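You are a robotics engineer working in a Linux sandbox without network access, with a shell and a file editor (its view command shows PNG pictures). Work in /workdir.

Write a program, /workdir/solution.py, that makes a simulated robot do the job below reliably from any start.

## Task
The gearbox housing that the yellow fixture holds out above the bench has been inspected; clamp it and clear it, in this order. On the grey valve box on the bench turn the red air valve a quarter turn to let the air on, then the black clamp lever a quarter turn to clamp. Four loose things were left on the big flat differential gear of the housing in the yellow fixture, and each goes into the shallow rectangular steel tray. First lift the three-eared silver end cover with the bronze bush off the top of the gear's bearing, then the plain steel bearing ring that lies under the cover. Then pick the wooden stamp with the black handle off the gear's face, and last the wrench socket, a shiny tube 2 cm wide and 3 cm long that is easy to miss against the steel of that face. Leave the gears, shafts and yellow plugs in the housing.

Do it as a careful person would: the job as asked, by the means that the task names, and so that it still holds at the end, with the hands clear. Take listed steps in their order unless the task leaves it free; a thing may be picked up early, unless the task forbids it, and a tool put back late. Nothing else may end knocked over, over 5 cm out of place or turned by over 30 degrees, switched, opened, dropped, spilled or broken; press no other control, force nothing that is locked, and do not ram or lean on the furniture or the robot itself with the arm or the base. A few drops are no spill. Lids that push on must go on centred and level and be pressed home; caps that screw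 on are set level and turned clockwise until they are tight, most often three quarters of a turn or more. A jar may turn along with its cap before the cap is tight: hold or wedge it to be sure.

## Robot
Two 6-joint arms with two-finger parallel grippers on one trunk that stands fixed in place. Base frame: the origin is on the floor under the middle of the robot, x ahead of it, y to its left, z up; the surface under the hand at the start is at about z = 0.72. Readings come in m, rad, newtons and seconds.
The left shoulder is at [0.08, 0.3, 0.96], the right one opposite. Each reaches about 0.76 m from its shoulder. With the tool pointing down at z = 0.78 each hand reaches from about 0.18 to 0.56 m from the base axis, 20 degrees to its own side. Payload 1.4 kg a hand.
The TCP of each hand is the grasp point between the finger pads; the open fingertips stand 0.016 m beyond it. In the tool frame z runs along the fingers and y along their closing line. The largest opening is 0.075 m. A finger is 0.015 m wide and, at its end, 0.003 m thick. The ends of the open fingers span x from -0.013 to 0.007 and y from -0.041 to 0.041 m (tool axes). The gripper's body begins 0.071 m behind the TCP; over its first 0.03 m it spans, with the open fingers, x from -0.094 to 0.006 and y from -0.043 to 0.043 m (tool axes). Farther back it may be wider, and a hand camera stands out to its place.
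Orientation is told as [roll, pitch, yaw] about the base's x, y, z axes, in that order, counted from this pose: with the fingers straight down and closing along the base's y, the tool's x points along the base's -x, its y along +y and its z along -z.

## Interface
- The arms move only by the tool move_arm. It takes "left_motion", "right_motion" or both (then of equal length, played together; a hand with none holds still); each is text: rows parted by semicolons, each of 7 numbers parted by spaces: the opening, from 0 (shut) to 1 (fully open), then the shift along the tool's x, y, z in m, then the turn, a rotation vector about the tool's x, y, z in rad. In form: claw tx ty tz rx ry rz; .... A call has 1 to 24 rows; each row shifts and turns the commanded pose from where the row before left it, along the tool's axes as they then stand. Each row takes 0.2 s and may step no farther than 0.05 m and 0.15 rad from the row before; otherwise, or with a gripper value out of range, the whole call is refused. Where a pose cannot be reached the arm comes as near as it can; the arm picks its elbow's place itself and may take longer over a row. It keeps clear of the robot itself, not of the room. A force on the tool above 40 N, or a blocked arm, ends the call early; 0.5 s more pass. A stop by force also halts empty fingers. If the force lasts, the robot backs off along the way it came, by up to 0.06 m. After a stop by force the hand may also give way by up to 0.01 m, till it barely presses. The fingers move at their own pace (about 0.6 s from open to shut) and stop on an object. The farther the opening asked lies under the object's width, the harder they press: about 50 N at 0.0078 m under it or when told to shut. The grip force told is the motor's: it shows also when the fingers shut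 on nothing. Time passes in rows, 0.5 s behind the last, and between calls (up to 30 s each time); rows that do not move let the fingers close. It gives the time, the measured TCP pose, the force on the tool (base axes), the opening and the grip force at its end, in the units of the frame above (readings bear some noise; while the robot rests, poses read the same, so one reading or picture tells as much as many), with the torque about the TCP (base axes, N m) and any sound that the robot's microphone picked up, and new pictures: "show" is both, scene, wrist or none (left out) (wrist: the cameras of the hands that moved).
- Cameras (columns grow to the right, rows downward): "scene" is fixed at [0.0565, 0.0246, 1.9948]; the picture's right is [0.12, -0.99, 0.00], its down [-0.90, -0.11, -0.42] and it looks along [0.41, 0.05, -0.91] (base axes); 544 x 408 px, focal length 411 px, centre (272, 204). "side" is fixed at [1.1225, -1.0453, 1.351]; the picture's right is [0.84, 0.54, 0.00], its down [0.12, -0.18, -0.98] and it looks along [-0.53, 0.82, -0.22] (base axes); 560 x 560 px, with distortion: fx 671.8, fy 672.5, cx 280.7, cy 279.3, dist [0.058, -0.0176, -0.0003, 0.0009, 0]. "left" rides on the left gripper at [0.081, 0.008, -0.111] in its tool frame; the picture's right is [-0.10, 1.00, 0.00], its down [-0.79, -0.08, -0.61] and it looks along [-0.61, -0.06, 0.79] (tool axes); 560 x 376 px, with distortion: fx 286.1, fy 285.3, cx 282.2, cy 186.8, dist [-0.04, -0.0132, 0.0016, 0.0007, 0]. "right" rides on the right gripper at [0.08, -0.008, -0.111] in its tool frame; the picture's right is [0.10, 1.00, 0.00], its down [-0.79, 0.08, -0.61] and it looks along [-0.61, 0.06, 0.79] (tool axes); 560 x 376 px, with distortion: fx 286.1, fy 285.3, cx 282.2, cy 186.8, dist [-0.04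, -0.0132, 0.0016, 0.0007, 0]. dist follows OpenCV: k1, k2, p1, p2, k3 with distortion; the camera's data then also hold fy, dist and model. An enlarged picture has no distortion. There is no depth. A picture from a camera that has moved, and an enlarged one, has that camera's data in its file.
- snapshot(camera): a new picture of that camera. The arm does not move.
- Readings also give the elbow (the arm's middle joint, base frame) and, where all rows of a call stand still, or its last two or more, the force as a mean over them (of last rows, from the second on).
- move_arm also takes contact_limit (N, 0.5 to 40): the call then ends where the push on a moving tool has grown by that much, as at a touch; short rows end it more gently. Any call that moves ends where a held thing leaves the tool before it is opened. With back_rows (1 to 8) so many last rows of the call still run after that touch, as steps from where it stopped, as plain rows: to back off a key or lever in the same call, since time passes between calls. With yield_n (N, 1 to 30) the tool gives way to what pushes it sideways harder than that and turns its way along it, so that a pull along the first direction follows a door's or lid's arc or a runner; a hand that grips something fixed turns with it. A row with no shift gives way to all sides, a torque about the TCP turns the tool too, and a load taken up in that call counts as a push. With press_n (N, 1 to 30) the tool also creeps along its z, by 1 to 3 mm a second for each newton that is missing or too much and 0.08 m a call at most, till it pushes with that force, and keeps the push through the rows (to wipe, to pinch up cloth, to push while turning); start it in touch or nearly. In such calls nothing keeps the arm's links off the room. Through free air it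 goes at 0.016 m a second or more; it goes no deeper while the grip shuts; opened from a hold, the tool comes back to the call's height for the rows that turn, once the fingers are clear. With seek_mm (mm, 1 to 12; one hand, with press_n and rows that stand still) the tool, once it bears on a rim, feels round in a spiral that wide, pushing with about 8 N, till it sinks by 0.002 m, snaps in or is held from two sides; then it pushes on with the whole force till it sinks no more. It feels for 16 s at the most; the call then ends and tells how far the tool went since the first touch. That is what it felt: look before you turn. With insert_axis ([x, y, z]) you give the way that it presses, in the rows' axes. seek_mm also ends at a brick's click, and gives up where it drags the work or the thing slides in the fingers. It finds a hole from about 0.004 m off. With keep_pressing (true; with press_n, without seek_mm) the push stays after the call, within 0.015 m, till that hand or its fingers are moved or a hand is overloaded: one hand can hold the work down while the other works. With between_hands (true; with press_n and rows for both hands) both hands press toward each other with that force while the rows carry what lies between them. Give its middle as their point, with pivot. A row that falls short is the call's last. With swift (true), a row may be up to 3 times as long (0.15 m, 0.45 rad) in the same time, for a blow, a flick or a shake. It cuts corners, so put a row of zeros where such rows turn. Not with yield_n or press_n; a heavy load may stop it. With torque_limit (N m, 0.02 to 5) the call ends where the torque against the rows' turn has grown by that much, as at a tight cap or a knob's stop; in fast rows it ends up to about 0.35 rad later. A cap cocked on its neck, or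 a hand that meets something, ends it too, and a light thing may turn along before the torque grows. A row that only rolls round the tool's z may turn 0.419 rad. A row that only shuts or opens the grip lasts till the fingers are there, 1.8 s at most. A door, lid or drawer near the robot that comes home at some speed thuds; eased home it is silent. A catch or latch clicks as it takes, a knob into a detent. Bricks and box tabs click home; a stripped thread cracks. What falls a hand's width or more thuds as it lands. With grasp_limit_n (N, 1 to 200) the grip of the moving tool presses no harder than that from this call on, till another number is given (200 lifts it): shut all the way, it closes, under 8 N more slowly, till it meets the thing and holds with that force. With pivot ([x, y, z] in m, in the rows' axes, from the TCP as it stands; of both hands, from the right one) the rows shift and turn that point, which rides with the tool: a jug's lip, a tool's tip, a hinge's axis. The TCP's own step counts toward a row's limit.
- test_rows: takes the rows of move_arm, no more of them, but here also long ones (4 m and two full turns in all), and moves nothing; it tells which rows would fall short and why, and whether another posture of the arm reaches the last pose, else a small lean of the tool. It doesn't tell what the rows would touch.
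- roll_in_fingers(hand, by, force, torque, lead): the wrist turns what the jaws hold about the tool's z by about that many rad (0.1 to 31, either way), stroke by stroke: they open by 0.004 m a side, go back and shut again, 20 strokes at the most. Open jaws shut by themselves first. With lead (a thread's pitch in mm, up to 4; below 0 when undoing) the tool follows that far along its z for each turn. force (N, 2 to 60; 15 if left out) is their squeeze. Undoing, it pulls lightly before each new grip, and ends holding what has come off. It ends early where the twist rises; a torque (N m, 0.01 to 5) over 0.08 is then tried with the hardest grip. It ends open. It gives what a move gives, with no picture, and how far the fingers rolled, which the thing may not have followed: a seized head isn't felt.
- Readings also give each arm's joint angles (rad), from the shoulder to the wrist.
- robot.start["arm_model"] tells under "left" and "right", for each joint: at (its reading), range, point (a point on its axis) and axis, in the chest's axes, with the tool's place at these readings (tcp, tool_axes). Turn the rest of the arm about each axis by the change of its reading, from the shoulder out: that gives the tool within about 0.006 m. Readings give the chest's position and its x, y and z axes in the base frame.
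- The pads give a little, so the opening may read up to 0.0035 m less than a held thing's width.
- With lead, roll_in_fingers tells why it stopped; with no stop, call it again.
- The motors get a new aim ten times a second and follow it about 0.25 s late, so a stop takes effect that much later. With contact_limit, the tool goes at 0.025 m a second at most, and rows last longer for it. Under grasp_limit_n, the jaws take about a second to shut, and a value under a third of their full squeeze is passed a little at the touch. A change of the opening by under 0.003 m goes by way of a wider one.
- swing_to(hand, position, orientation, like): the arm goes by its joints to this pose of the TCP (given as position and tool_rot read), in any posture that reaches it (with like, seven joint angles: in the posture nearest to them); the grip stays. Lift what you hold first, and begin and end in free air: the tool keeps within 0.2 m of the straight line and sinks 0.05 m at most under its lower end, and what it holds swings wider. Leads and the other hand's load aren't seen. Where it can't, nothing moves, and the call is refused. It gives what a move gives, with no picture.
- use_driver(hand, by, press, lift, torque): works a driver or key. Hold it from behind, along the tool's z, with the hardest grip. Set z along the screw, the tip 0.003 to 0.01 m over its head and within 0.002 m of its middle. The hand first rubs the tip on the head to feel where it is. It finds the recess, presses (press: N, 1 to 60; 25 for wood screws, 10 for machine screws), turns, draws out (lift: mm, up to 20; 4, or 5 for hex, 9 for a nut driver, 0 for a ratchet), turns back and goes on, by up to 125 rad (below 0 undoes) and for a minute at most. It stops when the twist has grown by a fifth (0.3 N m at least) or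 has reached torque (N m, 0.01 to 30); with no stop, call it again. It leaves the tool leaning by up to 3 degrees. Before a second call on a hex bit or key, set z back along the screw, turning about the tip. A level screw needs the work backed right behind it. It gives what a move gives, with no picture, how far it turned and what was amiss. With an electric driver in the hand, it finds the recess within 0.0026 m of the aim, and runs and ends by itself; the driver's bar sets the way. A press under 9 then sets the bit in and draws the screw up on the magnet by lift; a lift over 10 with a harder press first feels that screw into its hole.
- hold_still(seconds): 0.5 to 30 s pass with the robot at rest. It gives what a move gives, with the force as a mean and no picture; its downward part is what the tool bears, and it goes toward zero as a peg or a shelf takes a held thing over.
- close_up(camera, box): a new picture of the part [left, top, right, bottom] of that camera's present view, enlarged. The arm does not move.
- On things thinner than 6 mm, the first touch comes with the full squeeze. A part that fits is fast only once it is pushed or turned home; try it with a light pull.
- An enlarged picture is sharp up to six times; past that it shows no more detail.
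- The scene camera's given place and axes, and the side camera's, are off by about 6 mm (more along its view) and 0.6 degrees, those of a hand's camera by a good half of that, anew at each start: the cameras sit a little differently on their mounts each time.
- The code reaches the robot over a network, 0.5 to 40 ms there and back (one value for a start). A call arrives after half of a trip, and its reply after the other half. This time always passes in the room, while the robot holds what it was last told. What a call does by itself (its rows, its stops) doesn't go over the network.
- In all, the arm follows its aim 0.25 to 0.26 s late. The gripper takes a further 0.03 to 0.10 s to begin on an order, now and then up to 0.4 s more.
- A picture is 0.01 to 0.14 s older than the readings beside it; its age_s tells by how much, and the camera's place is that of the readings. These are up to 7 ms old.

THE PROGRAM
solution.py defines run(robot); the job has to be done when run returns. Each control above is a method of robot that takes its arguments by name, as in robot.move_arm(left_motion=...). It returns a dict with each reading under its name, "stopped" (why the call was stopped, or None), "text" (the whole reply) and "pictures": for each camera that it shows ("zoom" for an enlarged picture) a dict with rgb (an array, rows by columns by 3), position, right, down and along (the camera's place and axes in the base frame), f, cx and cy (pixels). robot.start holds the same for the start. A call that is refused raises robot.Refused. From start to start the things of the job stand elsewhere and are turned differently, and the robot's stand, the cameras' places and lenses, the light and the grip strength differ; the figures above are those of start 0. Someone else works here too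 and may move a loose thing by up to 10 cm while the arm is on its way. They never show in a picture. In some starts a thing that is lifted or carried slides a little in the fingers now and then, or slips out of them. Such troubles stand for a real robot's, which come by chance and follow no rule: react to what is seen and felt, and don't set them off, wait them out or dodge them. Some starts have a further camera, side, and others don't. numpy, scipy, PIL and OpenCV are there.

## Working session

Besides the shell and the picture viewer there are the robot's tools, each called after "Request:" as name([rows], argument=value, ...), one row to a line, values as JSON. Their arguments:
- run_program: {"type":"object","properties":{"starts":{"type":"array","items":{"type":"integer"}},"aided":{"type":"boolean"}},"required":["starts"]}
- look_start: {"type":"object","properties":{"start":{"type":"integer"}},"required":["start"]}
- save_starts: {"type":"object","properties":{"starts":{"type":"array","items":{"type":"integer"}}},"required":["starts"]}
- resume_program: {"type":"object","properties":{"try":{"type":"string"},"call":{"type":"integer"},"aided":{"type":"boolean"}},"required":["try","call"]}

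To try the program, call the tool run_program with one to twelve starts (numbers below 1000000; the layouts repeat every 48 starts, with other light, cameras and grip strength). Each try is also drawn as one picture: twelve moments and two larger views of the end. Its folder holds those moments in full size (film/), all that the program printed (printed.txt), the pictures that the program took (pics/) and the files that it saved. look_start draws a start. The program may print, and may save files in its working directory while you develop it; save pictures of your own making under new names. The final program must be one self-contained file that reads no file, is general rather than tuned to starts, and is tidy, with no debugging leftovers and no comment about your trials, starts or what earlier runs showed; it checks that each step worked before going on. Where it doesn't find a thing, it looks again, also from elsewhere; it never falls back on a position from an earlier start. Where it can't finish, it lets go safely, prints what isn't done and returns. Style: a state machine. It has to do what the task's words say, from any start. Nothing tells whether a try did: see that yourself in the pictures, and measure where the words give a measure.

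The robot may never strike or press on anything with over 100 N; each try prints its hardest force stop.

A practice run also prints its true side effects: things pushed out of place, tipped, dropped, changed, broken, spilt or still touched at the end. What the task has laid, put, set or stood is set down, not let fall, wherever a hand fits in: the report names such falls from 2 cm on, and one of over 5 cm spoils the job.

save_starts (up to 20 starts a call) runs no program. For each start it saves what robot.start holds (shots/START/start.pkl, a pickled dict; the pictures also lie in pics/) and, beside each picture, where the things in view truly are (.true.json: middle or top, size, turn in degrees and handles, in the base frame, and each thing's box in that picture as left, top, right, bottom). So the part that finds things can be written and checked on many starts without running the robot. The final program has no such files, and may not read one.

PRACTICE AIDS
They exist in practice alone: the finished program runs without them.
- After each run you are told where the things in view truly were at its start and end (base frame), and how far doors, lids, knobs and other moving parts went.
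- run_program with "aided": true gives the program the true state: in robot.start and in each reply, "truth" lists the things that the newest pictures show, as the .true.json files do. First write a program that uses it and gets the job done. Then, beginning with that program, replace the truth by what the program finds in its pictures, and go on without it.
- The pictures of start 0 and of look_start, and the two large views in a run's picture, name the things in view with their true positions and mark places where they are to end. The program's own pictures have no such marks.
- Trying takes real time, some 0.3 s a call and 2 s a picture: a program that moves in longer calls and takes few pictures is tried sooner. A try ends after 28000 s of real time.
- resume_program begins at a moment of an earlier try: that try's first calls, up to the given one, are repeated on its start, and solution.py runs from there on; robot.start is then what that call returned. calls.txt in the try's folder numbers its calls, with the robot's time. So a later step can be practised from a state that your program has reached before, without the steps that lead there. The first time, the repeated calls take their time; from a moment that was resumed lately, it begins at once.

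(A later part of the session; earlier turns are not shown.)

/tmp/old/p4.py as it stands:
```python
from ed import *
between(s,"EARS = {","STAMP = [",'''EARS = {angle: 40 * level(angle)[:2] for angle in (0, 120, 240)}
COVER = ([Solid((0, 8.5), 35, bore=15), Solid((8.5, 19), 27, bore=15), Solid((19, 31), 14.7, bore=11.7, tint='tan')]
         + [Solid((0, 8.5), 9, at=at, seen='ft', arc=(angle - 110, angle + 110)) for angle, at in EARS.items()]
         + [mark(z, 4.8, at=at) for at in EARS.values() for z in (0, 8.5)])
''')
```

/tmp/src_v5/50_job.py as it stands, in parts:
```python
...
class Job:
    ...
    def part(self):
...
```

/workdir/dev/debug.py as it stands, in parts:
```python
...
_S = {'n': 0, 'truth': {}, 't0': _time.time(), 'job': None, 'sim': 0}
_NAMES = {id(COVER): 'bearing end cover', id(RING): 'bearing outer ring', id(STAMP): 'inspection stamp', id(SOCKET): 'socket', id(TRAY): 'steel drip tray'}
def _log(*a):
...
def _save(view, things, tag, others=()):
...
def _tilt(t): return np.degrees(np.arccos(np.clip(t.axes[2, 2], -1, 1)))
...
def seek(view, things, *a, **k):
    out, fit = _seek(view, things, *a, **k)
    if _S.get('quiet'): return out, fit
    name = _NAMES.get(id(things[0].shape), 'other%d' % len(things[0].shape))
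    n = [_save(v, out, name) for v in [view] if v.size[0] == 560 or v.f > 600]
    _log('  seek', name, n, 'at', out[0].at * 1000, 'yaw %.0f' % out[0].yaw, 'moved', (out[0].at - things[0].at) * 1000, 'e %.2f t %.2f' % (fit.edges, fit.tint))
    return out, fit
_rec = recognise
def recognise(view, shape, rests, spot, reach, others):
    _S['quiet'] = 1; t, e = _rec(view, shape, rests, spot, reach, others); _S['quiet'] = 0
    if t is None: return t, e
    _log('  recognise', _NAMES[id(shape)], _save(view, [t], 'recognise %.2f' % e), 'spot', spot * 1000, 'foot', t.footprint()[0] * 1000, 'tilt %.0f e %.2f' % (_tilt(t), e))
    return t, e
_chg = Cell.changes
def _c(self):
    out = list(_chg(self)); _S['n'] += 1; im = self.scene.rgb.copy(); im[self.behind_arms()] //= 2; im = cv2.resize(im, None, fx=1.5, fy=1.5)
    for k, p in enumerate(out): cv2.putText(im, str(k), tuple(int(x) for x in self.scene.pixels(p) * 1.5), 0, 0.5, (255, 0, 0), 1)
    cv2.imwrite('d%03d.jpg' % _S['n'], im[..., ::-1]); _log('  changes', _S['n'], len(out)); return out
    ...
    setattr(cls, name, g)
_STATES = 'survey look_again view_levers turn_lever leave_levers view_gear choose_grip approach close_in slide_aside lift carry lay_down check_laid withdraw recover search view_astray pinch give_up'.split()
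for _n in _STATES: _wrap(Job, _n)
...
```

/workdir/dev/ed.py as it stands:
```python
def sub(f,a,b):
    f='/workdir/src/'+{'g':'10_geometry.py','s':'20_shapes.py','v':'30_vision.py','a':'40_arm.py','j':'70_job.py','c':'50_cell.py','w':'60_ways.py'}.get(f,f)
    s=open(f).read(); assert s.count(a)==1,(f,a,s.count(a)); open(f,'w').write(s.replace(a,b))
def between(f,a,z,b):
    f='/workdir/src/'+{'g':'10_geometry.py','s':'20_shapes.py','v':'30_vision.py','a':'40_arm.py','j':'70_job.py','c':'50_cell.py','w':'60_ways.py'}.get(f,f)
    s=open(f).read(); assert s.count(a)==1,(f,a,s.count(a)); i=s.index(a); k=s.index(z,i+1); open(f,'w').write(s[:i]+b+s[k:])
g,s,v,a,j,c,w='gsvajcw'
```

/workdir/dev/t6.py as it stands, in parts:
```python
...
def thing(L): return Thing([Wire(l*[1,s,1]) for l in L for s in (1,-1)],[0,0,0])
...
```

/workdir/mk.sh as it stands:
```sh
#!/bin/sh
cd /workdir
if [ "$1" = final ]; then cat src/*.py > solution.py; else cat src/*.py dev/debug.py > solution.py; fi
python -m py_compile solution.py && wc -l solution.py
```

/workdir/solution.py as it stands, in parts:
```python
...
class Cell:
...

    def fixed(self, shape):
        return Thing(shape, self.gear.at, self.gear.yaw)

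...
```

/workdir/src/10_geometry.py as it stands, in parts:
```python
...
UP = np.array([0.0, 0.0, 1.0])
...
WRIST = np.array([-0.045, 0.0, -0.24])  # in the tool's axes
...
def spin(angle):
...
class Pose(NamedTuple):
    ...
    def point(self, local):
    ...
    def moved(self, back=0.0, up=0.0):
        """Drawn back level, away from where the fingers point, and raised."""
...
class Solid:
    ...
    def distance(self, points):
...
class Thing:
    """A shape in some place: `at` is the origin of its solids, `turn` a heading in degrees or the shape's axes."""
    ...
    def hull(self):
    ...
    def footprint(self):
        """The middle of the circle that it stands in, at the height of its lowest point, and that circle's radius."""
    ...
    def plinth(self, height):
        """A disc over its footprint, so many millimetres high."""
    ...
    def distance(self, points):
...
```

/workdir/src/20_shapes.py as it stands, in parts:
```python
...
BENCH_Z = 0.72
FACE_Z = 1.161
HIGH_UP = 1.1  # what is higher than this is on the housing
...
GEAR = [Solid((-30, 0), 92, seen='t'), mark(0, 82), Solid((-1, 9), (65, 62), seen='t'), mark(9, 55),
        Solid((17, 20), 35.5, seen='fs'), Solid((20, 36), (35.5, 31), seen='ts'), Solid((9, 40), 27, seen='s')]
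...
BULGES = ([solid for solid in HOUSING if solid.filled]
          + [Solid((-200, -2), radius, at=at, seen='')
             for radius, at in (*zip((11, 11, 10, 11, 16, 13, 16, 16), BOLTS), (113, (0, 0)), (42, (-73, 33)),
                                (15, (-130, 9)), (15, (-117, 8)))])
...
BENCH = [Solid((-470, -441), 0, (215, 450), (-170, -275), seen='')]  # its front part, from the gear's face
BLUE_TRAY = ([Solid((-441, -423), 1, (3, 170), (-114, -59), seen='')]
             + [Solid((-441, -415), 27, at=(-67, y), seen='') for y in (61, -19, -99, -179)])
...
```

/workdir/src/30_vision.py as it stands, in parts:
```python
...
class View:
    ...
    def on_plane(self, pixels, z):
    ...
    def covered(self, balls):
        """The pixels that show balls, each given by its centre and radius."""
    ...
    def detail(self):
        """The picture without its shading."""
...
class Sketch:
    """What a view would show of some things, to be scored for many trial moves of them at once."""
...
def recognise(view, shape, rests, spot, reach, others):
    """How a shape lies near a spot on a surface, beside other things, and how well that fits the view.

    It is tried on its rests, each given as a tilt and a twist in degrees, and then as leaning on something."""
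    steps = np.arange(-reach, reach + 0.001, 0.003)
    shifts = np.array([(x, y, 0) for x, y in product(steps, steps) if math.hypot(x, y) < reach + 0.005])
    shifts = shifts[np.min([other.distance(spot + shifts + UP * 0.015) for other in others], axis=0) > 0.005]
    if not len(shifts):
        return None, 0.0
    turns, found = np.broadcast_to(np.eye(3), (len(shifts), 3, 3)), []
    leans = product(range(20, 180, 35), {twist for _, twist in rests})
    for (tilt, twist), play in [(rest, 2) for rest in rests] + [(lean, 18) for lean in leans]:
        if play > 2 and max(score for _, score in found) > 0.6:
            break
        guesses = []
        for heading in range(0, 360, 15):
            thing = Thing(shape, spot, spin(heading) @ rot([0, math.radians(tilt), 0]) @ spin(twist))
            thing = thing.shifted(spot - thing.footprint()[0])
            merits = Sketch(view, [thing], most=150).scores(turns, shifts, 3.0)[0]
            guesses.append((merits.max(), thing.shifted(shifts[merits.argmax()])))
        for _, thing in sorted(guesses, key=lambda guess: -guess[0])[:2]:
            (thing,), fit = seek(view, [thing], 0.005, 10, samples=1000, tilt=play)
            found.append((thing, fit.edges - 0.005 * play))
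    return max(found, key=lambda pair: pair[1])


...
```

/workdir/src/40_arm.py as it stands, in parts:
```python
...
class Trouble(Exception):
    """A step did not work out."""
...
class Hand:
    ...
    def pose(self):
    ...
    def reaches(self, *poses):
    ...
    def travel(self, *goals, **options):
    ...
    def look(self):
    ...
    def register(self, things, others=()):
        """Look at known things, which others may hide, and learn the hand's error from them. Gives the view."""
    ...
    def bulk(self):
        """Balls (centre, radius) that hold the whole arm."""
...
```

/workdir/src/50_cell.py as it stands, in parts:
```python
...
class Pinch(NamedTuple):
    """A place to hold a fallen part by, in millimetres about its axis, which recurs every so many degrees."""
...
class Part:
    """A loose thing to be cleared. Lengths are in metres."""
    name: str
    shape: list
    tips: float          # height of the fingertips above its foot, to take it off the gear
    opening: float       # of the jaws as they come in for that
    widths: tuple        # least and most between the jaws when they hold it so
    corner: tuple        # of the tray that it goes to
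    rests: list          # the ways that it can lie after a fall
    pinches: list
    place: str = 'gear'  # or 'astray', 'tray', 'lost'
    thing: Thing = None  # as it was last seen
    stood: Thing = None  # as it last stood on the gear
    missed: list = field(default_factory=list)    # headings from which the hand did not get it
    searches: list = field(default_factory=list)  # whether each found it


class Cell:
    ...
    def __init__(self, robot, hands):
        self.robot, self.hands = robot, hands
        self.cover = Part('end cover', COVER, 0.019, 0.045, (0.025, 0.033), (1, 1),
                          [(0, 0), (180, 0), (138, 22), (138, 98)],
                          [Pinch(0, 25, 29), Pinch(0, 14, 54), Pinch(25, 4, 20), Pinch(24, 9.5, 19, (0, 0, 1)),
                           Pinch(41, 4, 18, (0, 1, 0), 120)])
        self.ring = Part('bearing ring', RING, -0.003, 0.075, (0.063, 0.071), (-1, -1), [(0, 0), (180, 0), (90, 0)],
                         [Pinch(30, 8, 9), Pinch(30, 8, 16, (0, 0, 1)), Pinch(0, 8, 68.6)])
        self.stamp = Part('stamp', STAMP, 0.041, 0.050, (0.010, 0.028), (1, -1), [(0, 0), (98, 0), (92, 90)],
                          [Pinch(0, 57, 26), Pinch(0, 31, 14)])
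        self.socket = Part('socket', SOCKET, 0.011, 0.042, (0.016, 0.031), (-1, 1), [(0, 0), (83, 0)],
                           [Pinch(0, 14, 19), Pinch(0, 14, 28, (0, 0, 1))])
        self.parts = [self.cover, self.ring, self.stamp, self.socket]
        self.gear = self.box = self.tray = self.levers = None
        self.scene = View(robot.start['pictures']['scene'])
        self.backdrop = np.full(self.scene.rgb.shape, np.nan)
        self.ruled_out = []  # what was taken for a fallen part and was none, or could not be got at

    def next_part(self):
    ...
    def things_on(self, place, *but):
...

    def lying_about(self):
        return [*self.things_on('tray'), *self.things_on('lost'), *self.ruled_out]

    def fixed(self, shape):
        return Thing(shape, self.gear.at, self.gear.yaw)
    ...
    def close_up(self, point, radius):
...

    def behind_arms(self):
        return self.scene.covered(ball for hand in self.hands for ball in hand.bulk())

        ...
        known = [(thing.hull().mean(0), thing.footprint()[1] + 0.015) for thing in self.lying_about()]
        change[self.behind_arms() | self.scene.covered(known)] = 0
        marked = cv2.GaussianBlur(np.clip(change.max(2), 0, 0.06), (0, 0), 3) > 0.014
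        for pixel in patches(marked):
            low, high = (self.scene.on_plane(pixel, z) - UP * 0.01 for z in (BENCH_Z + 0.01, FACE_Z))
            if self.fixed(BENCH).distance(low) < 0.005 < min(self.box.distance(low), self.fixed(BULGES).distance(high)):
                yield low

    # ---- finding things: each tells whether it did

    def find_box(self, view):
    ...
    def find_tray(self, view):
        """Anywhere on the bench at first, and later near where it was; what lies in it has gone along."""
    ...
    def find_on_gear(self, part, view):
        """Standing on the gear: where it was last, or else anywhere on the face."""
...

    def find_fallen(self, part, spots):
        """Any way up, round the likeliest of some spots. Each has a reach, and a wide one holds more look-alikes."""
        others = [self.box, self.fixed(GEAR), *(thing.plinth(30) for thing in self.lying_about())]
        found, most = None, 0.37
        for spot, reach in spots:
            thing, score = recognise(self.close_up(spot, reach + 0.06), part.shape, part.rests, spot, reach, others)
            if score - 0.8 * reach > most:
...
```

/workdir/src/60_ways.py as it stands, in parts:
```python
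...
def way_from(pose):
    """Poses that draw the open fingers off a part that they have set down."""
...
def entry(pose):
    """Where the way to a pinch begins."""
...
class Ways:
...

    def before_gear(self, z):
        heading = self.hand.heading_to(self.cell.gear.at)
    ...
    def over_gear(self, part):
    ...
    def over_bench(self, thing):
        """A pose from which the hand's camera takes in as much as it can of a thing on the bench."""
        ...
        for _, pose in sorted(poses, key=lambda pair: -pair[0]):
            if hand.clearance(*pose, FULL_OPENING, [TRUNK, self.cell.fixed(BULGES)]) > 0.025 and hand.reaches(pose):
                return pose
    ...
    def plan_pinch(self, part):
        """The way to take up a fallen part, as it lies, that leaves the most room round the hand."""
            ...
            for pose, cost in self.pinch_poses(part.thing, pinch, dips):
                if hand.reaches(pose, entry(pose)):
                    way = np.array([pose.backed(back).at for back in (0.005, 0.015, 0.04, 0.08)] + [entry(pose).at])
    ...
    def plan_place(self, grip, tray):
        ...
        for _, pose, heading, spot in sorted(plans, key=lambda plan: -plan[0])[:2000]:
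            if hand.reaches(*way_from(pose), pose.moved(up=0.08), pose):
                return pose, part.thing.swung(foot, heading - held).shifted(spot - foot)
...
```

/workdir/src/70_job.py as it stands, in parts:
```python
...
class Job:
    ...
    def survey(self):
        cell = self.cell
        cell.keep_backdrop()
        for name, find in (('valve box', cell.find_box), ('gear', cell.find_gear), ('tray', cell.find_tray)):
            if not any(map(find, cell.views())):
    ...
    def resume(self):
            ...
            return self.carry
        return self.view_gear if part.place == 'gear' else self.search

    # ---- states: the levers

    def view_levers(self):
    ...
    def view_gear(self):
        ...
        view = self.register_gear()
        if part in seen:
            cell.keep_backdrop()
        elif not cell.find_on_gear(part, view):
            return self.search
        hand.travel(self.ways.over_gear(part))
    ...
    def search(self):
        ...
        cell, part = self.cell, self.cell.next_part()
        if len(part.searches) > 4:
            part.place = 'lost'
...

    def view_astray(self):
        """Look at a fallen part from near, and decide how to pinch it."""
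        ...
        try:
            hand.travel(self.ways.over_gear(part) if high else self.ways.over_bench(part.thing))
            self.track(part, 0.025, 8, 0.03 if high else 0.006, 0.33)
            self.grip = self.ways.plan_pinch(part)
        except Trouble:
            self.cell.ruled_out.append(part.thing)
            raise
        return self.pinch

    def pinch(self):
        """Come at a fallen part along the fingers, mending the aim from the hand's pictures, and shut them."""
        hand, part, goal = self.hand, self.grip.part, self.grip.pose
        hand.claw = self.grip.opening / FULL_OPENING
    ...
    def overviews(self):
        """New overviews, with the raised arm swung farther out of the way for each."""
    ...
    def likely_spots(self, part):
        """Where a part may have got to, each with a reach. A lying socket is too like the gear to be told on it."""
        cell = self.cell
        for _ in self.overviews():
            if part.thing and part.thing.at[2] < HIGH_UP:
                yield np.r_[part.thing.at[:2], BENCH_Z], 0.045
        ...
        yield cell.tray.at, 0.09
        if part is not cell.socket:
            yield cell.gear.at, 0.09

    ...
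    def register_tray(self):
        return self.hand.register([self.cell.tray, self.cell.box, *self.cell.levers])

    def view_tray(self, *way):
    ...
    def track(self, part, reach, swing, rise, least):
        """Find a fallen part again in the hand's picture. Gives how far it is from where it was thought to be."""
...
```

View /tmp/v/a.png

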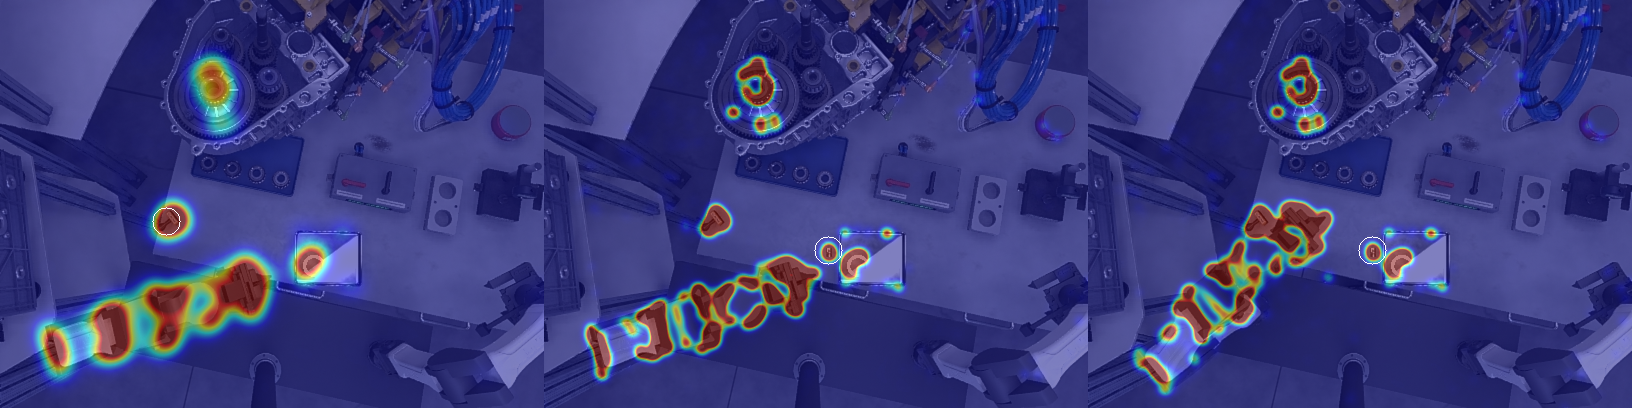

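```bash
cd /workdir/dev; export PYTHONPATH=.:$PYTHONPATH; cat > /tmp/edit3.py <<'E'
from ed import *
# recognise: leans are given
between(v,'def recognise(','    steps = np.arange(-reach','''def recognise(view, part, spot, reach, others):
    """How a part lies near a spot on a surface, beside other things, and how well that fits the view.

    It is tried on its rests, and then as leaning on something."""
''')
between(v,'    leans = product(range(20','        if play > 2 and','''    for (tilt, twist), play in [(rest, 2) for rest in part.rests] + [(lean, 18) for lean in part.leans]:
''')
sub(v,"thing = Thing(shape, spot, spin(heading)","thing = Thing(part.shape, spot, spin(heading)")
sub(c,'''    rests: list          # the ways that it can lie after a fall
''','''    rests: list          # the ways that it can lie after a fall, each a tilt and a twist in degrees
    leans: list          # and, roughly, lean on something
''')
sub(c,'''    searches: list = field(default_factory=list)  # whether each found it
''','''    searches: list = field(default_factory=list)  # whether each found it
    ruled_out: list = field(default_factory=list)  # what was mistaken for it, or could not be got at
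''')
sub(c,"missed: list = field(default_factory=list)    #","missed: list = field(default_factory=list)     #")
sub(c,"searches: list = field(default_factory=list)  #","searches: list = field(default_factory=list)   #")
sub(c,"[(0, 0), (180, 0), (138, 22), (138, 98)],\n","[(0, 0), (180, 0), (138, 22), (138, 98)], [(22, 0), (22, 60), (158, 0), (158, 60)],\n")
sub(c,"(-1, -1), [(0, 0), (180, 0), (90, 0)],\n","(-1, -1),\n                         [(0, 0), (180, 0)], [(22, 0), (158, 0)],\n")
sub(c,"[Pinch(30, 8, 9), Pinch(30, 8, 16, (0, 0, 1)), Pinch(0, 8, 68.6)]","[Pinch(30, 8, 9), Pinch(0, 8, 68.6)]")
sub(c,"(1, -1), [(0, 0), (98, 0), (92, 90)],\n","(1, -1),\n                          [(0, 0), (103, 0), (91, 90)], [(25, 0), (25, 90), (65, 0), (65, 90), (115, 90)],\n")
sub(c,"(-1, 1), [(0, 0), (83, 0)],\n","(-1, 1),\n                           [(0, 0), (85, 0)], [],\n")
sub(c,'''        self.ruled_out = []  # what was taken for a fallen part and was none, or could not be got at
''','')
sub(c,'''    def lying_about(self):
        return [*self.things_on('tray'), *self.things_on('lost'), *self.ruled_out]

''','')
between(c,'    def behind_arms(self):','    # ---- finding things','''    def bare_detail(self):
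        """The detail of the overview, with no numbers where the arms are."""
        arms = self.scene.covered(ball for hand in self.hands for ball in hand.bulk())
        return np.where(arms[..., None], np.nan, self.scene.detail())

    def keep_backdrop(self):
        """Note how the work place looks, wherever the arms do not hide it."""
        now = self.bare_detail()
        self.backdrop = np.where(np.isnan(now), self.backdrop, now)

    def changes(self, part):
        """Spots on the bench where something of a part's size has come into the overview, the plainest first."""
        scene, now = self.scene, self.bare_detail()
        fresh = np.abs(now - self.backdrop)
        change = np.minimum(fresh, np.abs(now)) - 0.5 * cv2.dilate(np.nan_to_num(abs(self.backdrop)), np.ones((3, 3)))
        change = np.clip(np.nan_to_num(change.max(2)) - 3 * np.nanmedian(fresh), 0, 0.06)
        known = [(thing.hull().mean(0), thing.footprint()[1] + 0.01) for thing in self.things_on('tray') + part.ruled_out]
        change[scene.covered(known + [(point, 0.009) for point in Sketch(scene, [self.tray]).pairs[:, 0]])] = 0
        size = Thing(part.shape, UP).footprint()[1] * scene.f / np.linalg.norm(self.tray.at - scene.eye)
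        change = cv2.GaussianBlur(change, (0, 0), 0.75 * size + 1)
        rows, columns = np.nonzero((change > 0.005) & (change == cv2.dilate(change, np.ones((9, 9)))))
        for pixel in np.c_[columns, rows][np.argsort(-change[rows, columns])]:
            low, high = (scene.on_plane(pixel, z) - UP * 0.01 for z in (BENCH_Z + 0.01, FACE_Z))
            if self.fixed(BENCH).distance(low) < 0.01 < min(self.box.distance(low), self.fixed(BULGES).distance(high)):
                yield low

''')
between(c,'    def find_fallen(','        found, most = None','''    def recognise(self, view, part, spot, reach):
        taken = [thing.plinth(30) for thing in self.things_on('tray') + part.ruled_out]
        return recognise(view, part, spot, reach, [self.box, self.fixed(GEAR + BLUE_TRAY), *taken])

    def find_fallen(self, part, spots):
        """Any way up, round the likeliest of some spots. Each has a reach, and a wide one holds more look-alikes."""
''')
sub(c,"recognise(self.close_up(spot, reach + 0.06), part.shape, part.rests, spot, reach, others)","self.recognise(self.close_up(spot, reach + 0.06), part, spot, reach)")
sub(w,'''    def before_gear(self, z):''','''    def feasible(self, *poses):
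        """Whether the arm reaches poses over the bench, with its wrist well clear of the housing."""
        wrists = np.array([pose.point(WRIST) for pose in poses])
        return self.cell.fixed(BULGES).distance(wrists).min() > 0.11 and self.hand.reaches(*poses)

    def before_gear(self, z):''')
sub(w,"> 0.025 and hand.reaches(pose):","> 0.025 and self.feasible(pose):")
sub(w,"if hand.reaches(pose, entry(pose)):","if self.feasible(pose, entry(pose)):")
sub(w,"if hand.reaches(*way_from(pose), pose.moved(up=0.08), pose):","if self.feasible(*way_from(pose), pose.moved(up=0.08), pose):")
sub(j,'''        cell.keep_backdrop()
        for name, find''','''        for name, find''')
sub(j,'''        return self.view_gear

    # ---- states: taking a part off the gear
''','''        return self.view_bench

    # ---- states: taking a part off the gear

    def view_bench(self):
        """Note how the bench looks, so that a part that falls on it will stand out."""
        for _ in self.overviews():
            self.cell.keep_backdrop()
        return self.resume
''')
sub(j,'''        if part in seen:
            cell.keep_backdrop()
        elif not cell.find_on_gear(part, view):
''','''        if part not in seen and not cell.find_on_gear(part, view):
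''')
between(j,'''        if len(part.searches) > 4:''','''    def view_astray''','''        found = len(part.searches) < 5 and cell.find_fallen(part, self.likely_spots(part))
        part.searches.append(found)
        if found:
            return self.view_astray if part.place == 'astray' else self.resume
        if part.searches.count(False) > 1:
            part.place = 'lost'
            return self.view_bench
        part.place, part.thing = 'gear', part.stood
        return self.view_gear

''')
between(j,'''        try:
            hand.travel(self.ways.over_gear(part) if high''','''        return self.pinch''','''        try:
            hand.travel(self.ways.over_gear(part) if high else self.ways.over_bench(part.thing))
            if not high:
                spot = np.r_[part.thing.footprint()[0][:2], BENCH_Z]
                part.thing = self.cell.recognise(hand.look(), part, spot, 0.025)[0] or part.thing
            self.track(part, 0.02, 8, 0.03 if high else 0.006, 0.33)
            self.grip = self.ways.plan_pinch(part)
        except Trouble:
            part.ruled_out.append(part.thing)
            raise
''')
between(j,'''        for _ in self.overviews():
            if part.thing and''','''        if part is not cell.socket:
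            yield''','''        for view in self.overviews():
            cell.find_tray(view)
            yield from ((spot, 0.03) for spot in islice(cell.changes(part), 4))
        if part.thing and part.thing.at[2] < HIGH_UP:
            yield np.r_[part.thing.footprint()[0][:2], BENCH_Z], 0.04
''')
sub(j,'''        return self.hand.register([self.cell.tray, self.cell.box, *self.cell.levers])
''','''        view = self.hand.register([self.cell.tray, self.cell.box, *self.cell.levers])
        if seek(view, [self.cell.tray], 0.002, samples=500)[1].edges < 0.17:
            raise Trouble('the tray is not where it was')
        return view
''')
d='../dev/debug.py'
between(d,'def recognise(','    return t, e\n_chg','''def recognise(view, part, spot, reach, others):
    _S['quiet'] = 1; t, e = _rec(view, part, spot, reach, others); _S['quiet'] = 0
    if t is None: return t, e
    _log('  recognise', _NAMES[id(part.shape)], _save(view, [t], 'recognise %.2f' % e), 'spot', spot * 1000, 'foot', t.footprint()[0] * 1000, 'tilt %.0f e %.2f' % (_tilt(t), e))
''')
sub(d,"def _c(self):\n    out = list(_chg(self));","def _c(self, part):\n    out = list(_chg(self, part));")
sub(d,"im[self.behind_arms()] //= 2;","im[np.isnan(self.bare_detail() - self.backdrop)] //= 2;")
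sub(d,"leave_levers view_gear","leave_levers view_bench view_gear")
sub(d,"n = [_save(v, out, name) for v in [view] if v.size[0] == 560 or v.f > 600]","n = [_save(v, out, name) for v in [view] if (v.size[0] == 560 and name != 'steel drip tray') or v.f > 600]")
E
python /tmp/edit3.py; cd ..; ./mk.sh; awk 'length>120' src/*.py; cd dev; (timeout 550 python p4.py 4 1 0123 > /tmp/p4a.txt &  timeout 550 python p4.py 19 1 0123 > /tmp/p4b.txt; wait); cat /tmp/p4a.txt /tmp/p4b.txt
```

```text
1737 solution.py
        known = [(thing.hull().mean(0), thing.footprint()[1] + 0.01) for thing in self.things_on('tray') + part.ruled_out]
layout 4 left column [0.447  0.2995 1.27  ] tray [ 0.426 -0.122  0.72 ]
end cover (0, 0) [458. 288.] yaw 15 ok [-0. 72.  0.] local [ 0.  0. 31.] open 53 merit 2.8 4s
end cover (180, 0) [456. 251.] yaw 149 ok [-1. 72.  0.] local [12. 22. -0.] open 44 merit 0.2 2s
end cover (138, 22) [384. 186.] yaw 85 ok [-36.  54. -24.] local [-20.  36.   4.] open 42 merit -7.3 2s
end cover (138, 98) [451.  90.] yaw 96 ok [-18.  54.  24.] local [-20.  36.   4.] open 42 merit -7.1 2s
bearing ring (0, 0) [335. 234.] yaw -49 ok [-19.  78.   0.] local [-15.  26.  12.] open 33 merit 6.3 5s
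bearing ring (180, 0) [419. 337.] yaw -28 ok [ 2. 78.  0.] local [-15. -26.   4.] open 33 merit 6.4 4s
stamp (0, 0) [435. 422.] yaw -119 ok [16. 66.  0.] local [ 0.  0. 57.] open 50 merit 7.8 5s
stamp (103, 0) [479. 381.] yaw -42 ok [-42.  66.   0.] local [ 0. -0. 57.] open 50 merit 5.9 1s
stamp (91, 90) [380. 217.] yaw -23 ok [67. 66.  0.] local [-0.  0. 57.] open 50 merit 4.8 2s
socket (0, 0) [467. 209.] yaw 140 ok [-10.  66.   0.] local [ 0.  0. 14.] open 43 merit 7.8 2s
socket (85, 0) [433. 348.] yaw -171 ok [ 9. 66.  0.] local [-2. -0. 14.] open 43 merit 7.3 2s
layout 19 right column [ 0.4241 -0.3087  1.27  ] tray [ 0.247 -0.301  0.72 ]
end cover (0, 0) [ 361. -423.] yaw -66 ok [-21.  84.   0.] local [ 0.  0. 30.] open 53 merit 3.0 7s
end cover (180, 0) [ 456. -227.] yaw -42 ok [18. 72.  0.] local [-22. -12.   0.] open 44 merit 0.3 2s
end cover (138, 22) [ 357. -392.] yaw 38 ok [ 23.  90. -32.] local [ 10. -21.   1.] open 44 merit -7.6 3s
end cover (138, 98) [ 405. -323.] yaw -16 ok [ 50.  48. -24.] local [-20.  38.   1.] open 42 merit -6.8 3s
bearing ring (0, 0) [ 443. -277.] yaw 175 ok [10. 66.  0.] local [  8. -29.  13.] open 33 merit 6.3 3s
bearing ring (180, 0) [ 412. -238.] yaw -51 ok [ 9. 78.  0.] local [26. 15.  4.] open 33 merit 6.4 4s
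stamp (0, 0) [ 555. -132.] yaw 30 ok [15. 48.  0.] local [ 0.  0. 57.] open 50 merit 7.1 2s
stamp (103, 0) [ 460. -270.] yaw 107 ok [-77.  48.  15.] local [-4.  0. 56.] open 50 merit -0.8 1s
stamp (91, 90) [ 481. -507.] yaw -44 ok [46. 66.  0.] local [-0.  0. 57.] open 50 merit 5.2 1s
socket (0, 0) [ 486. -218.] yaw -16 ok [14. 60.  0.] local [ 0.  0. 14.] open 43 merit 7.7 1s
socket (85, 0) [ 428. -129.] yaw -169 ok [11. 90.  0.] local [ 0. -0. 14.] open 43 merit 6.7 2s
```

```bash
cd /workdir/dev; export PYTHONPATH=.:$PYTHONPATH; python - <<'E'
from ed import *
sub(c,"""        known = [(thing.hull().mean(0), thing.footprint()[1] + 0.01) for thing in self.things_on('tray') + part.ruled_out]
""","""        known = [(at + UP * 0.01, size + 0.01) for at, size in map(Thing.footprint, self.accounted_for(part))]
""")
sub(c,"""        taken = [thing.plinth(30) for thing in self.things_on('tray') + part.ruled_out]
""","""        taken = [thing.plinth(30) for thing in self.accounted_for(part)]
""")
sub(c,"""    def fixed(self, shape):""","""    def accounted_for(self, part):
        return self.things_on('tray') + part.ruled_out

    def fixed(self, shape):""")
sub(j,"""edges < 0.17:
            raise Trouble('the tray is not""","""edges < 0.17:
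            del self.hand.beliefs['tray']
            raise Trouble('the tray is not""")
E
cd ..; ./mk.sh; cat dev/hook2.py >> solution.py
```

```text
1741 solution.py
```

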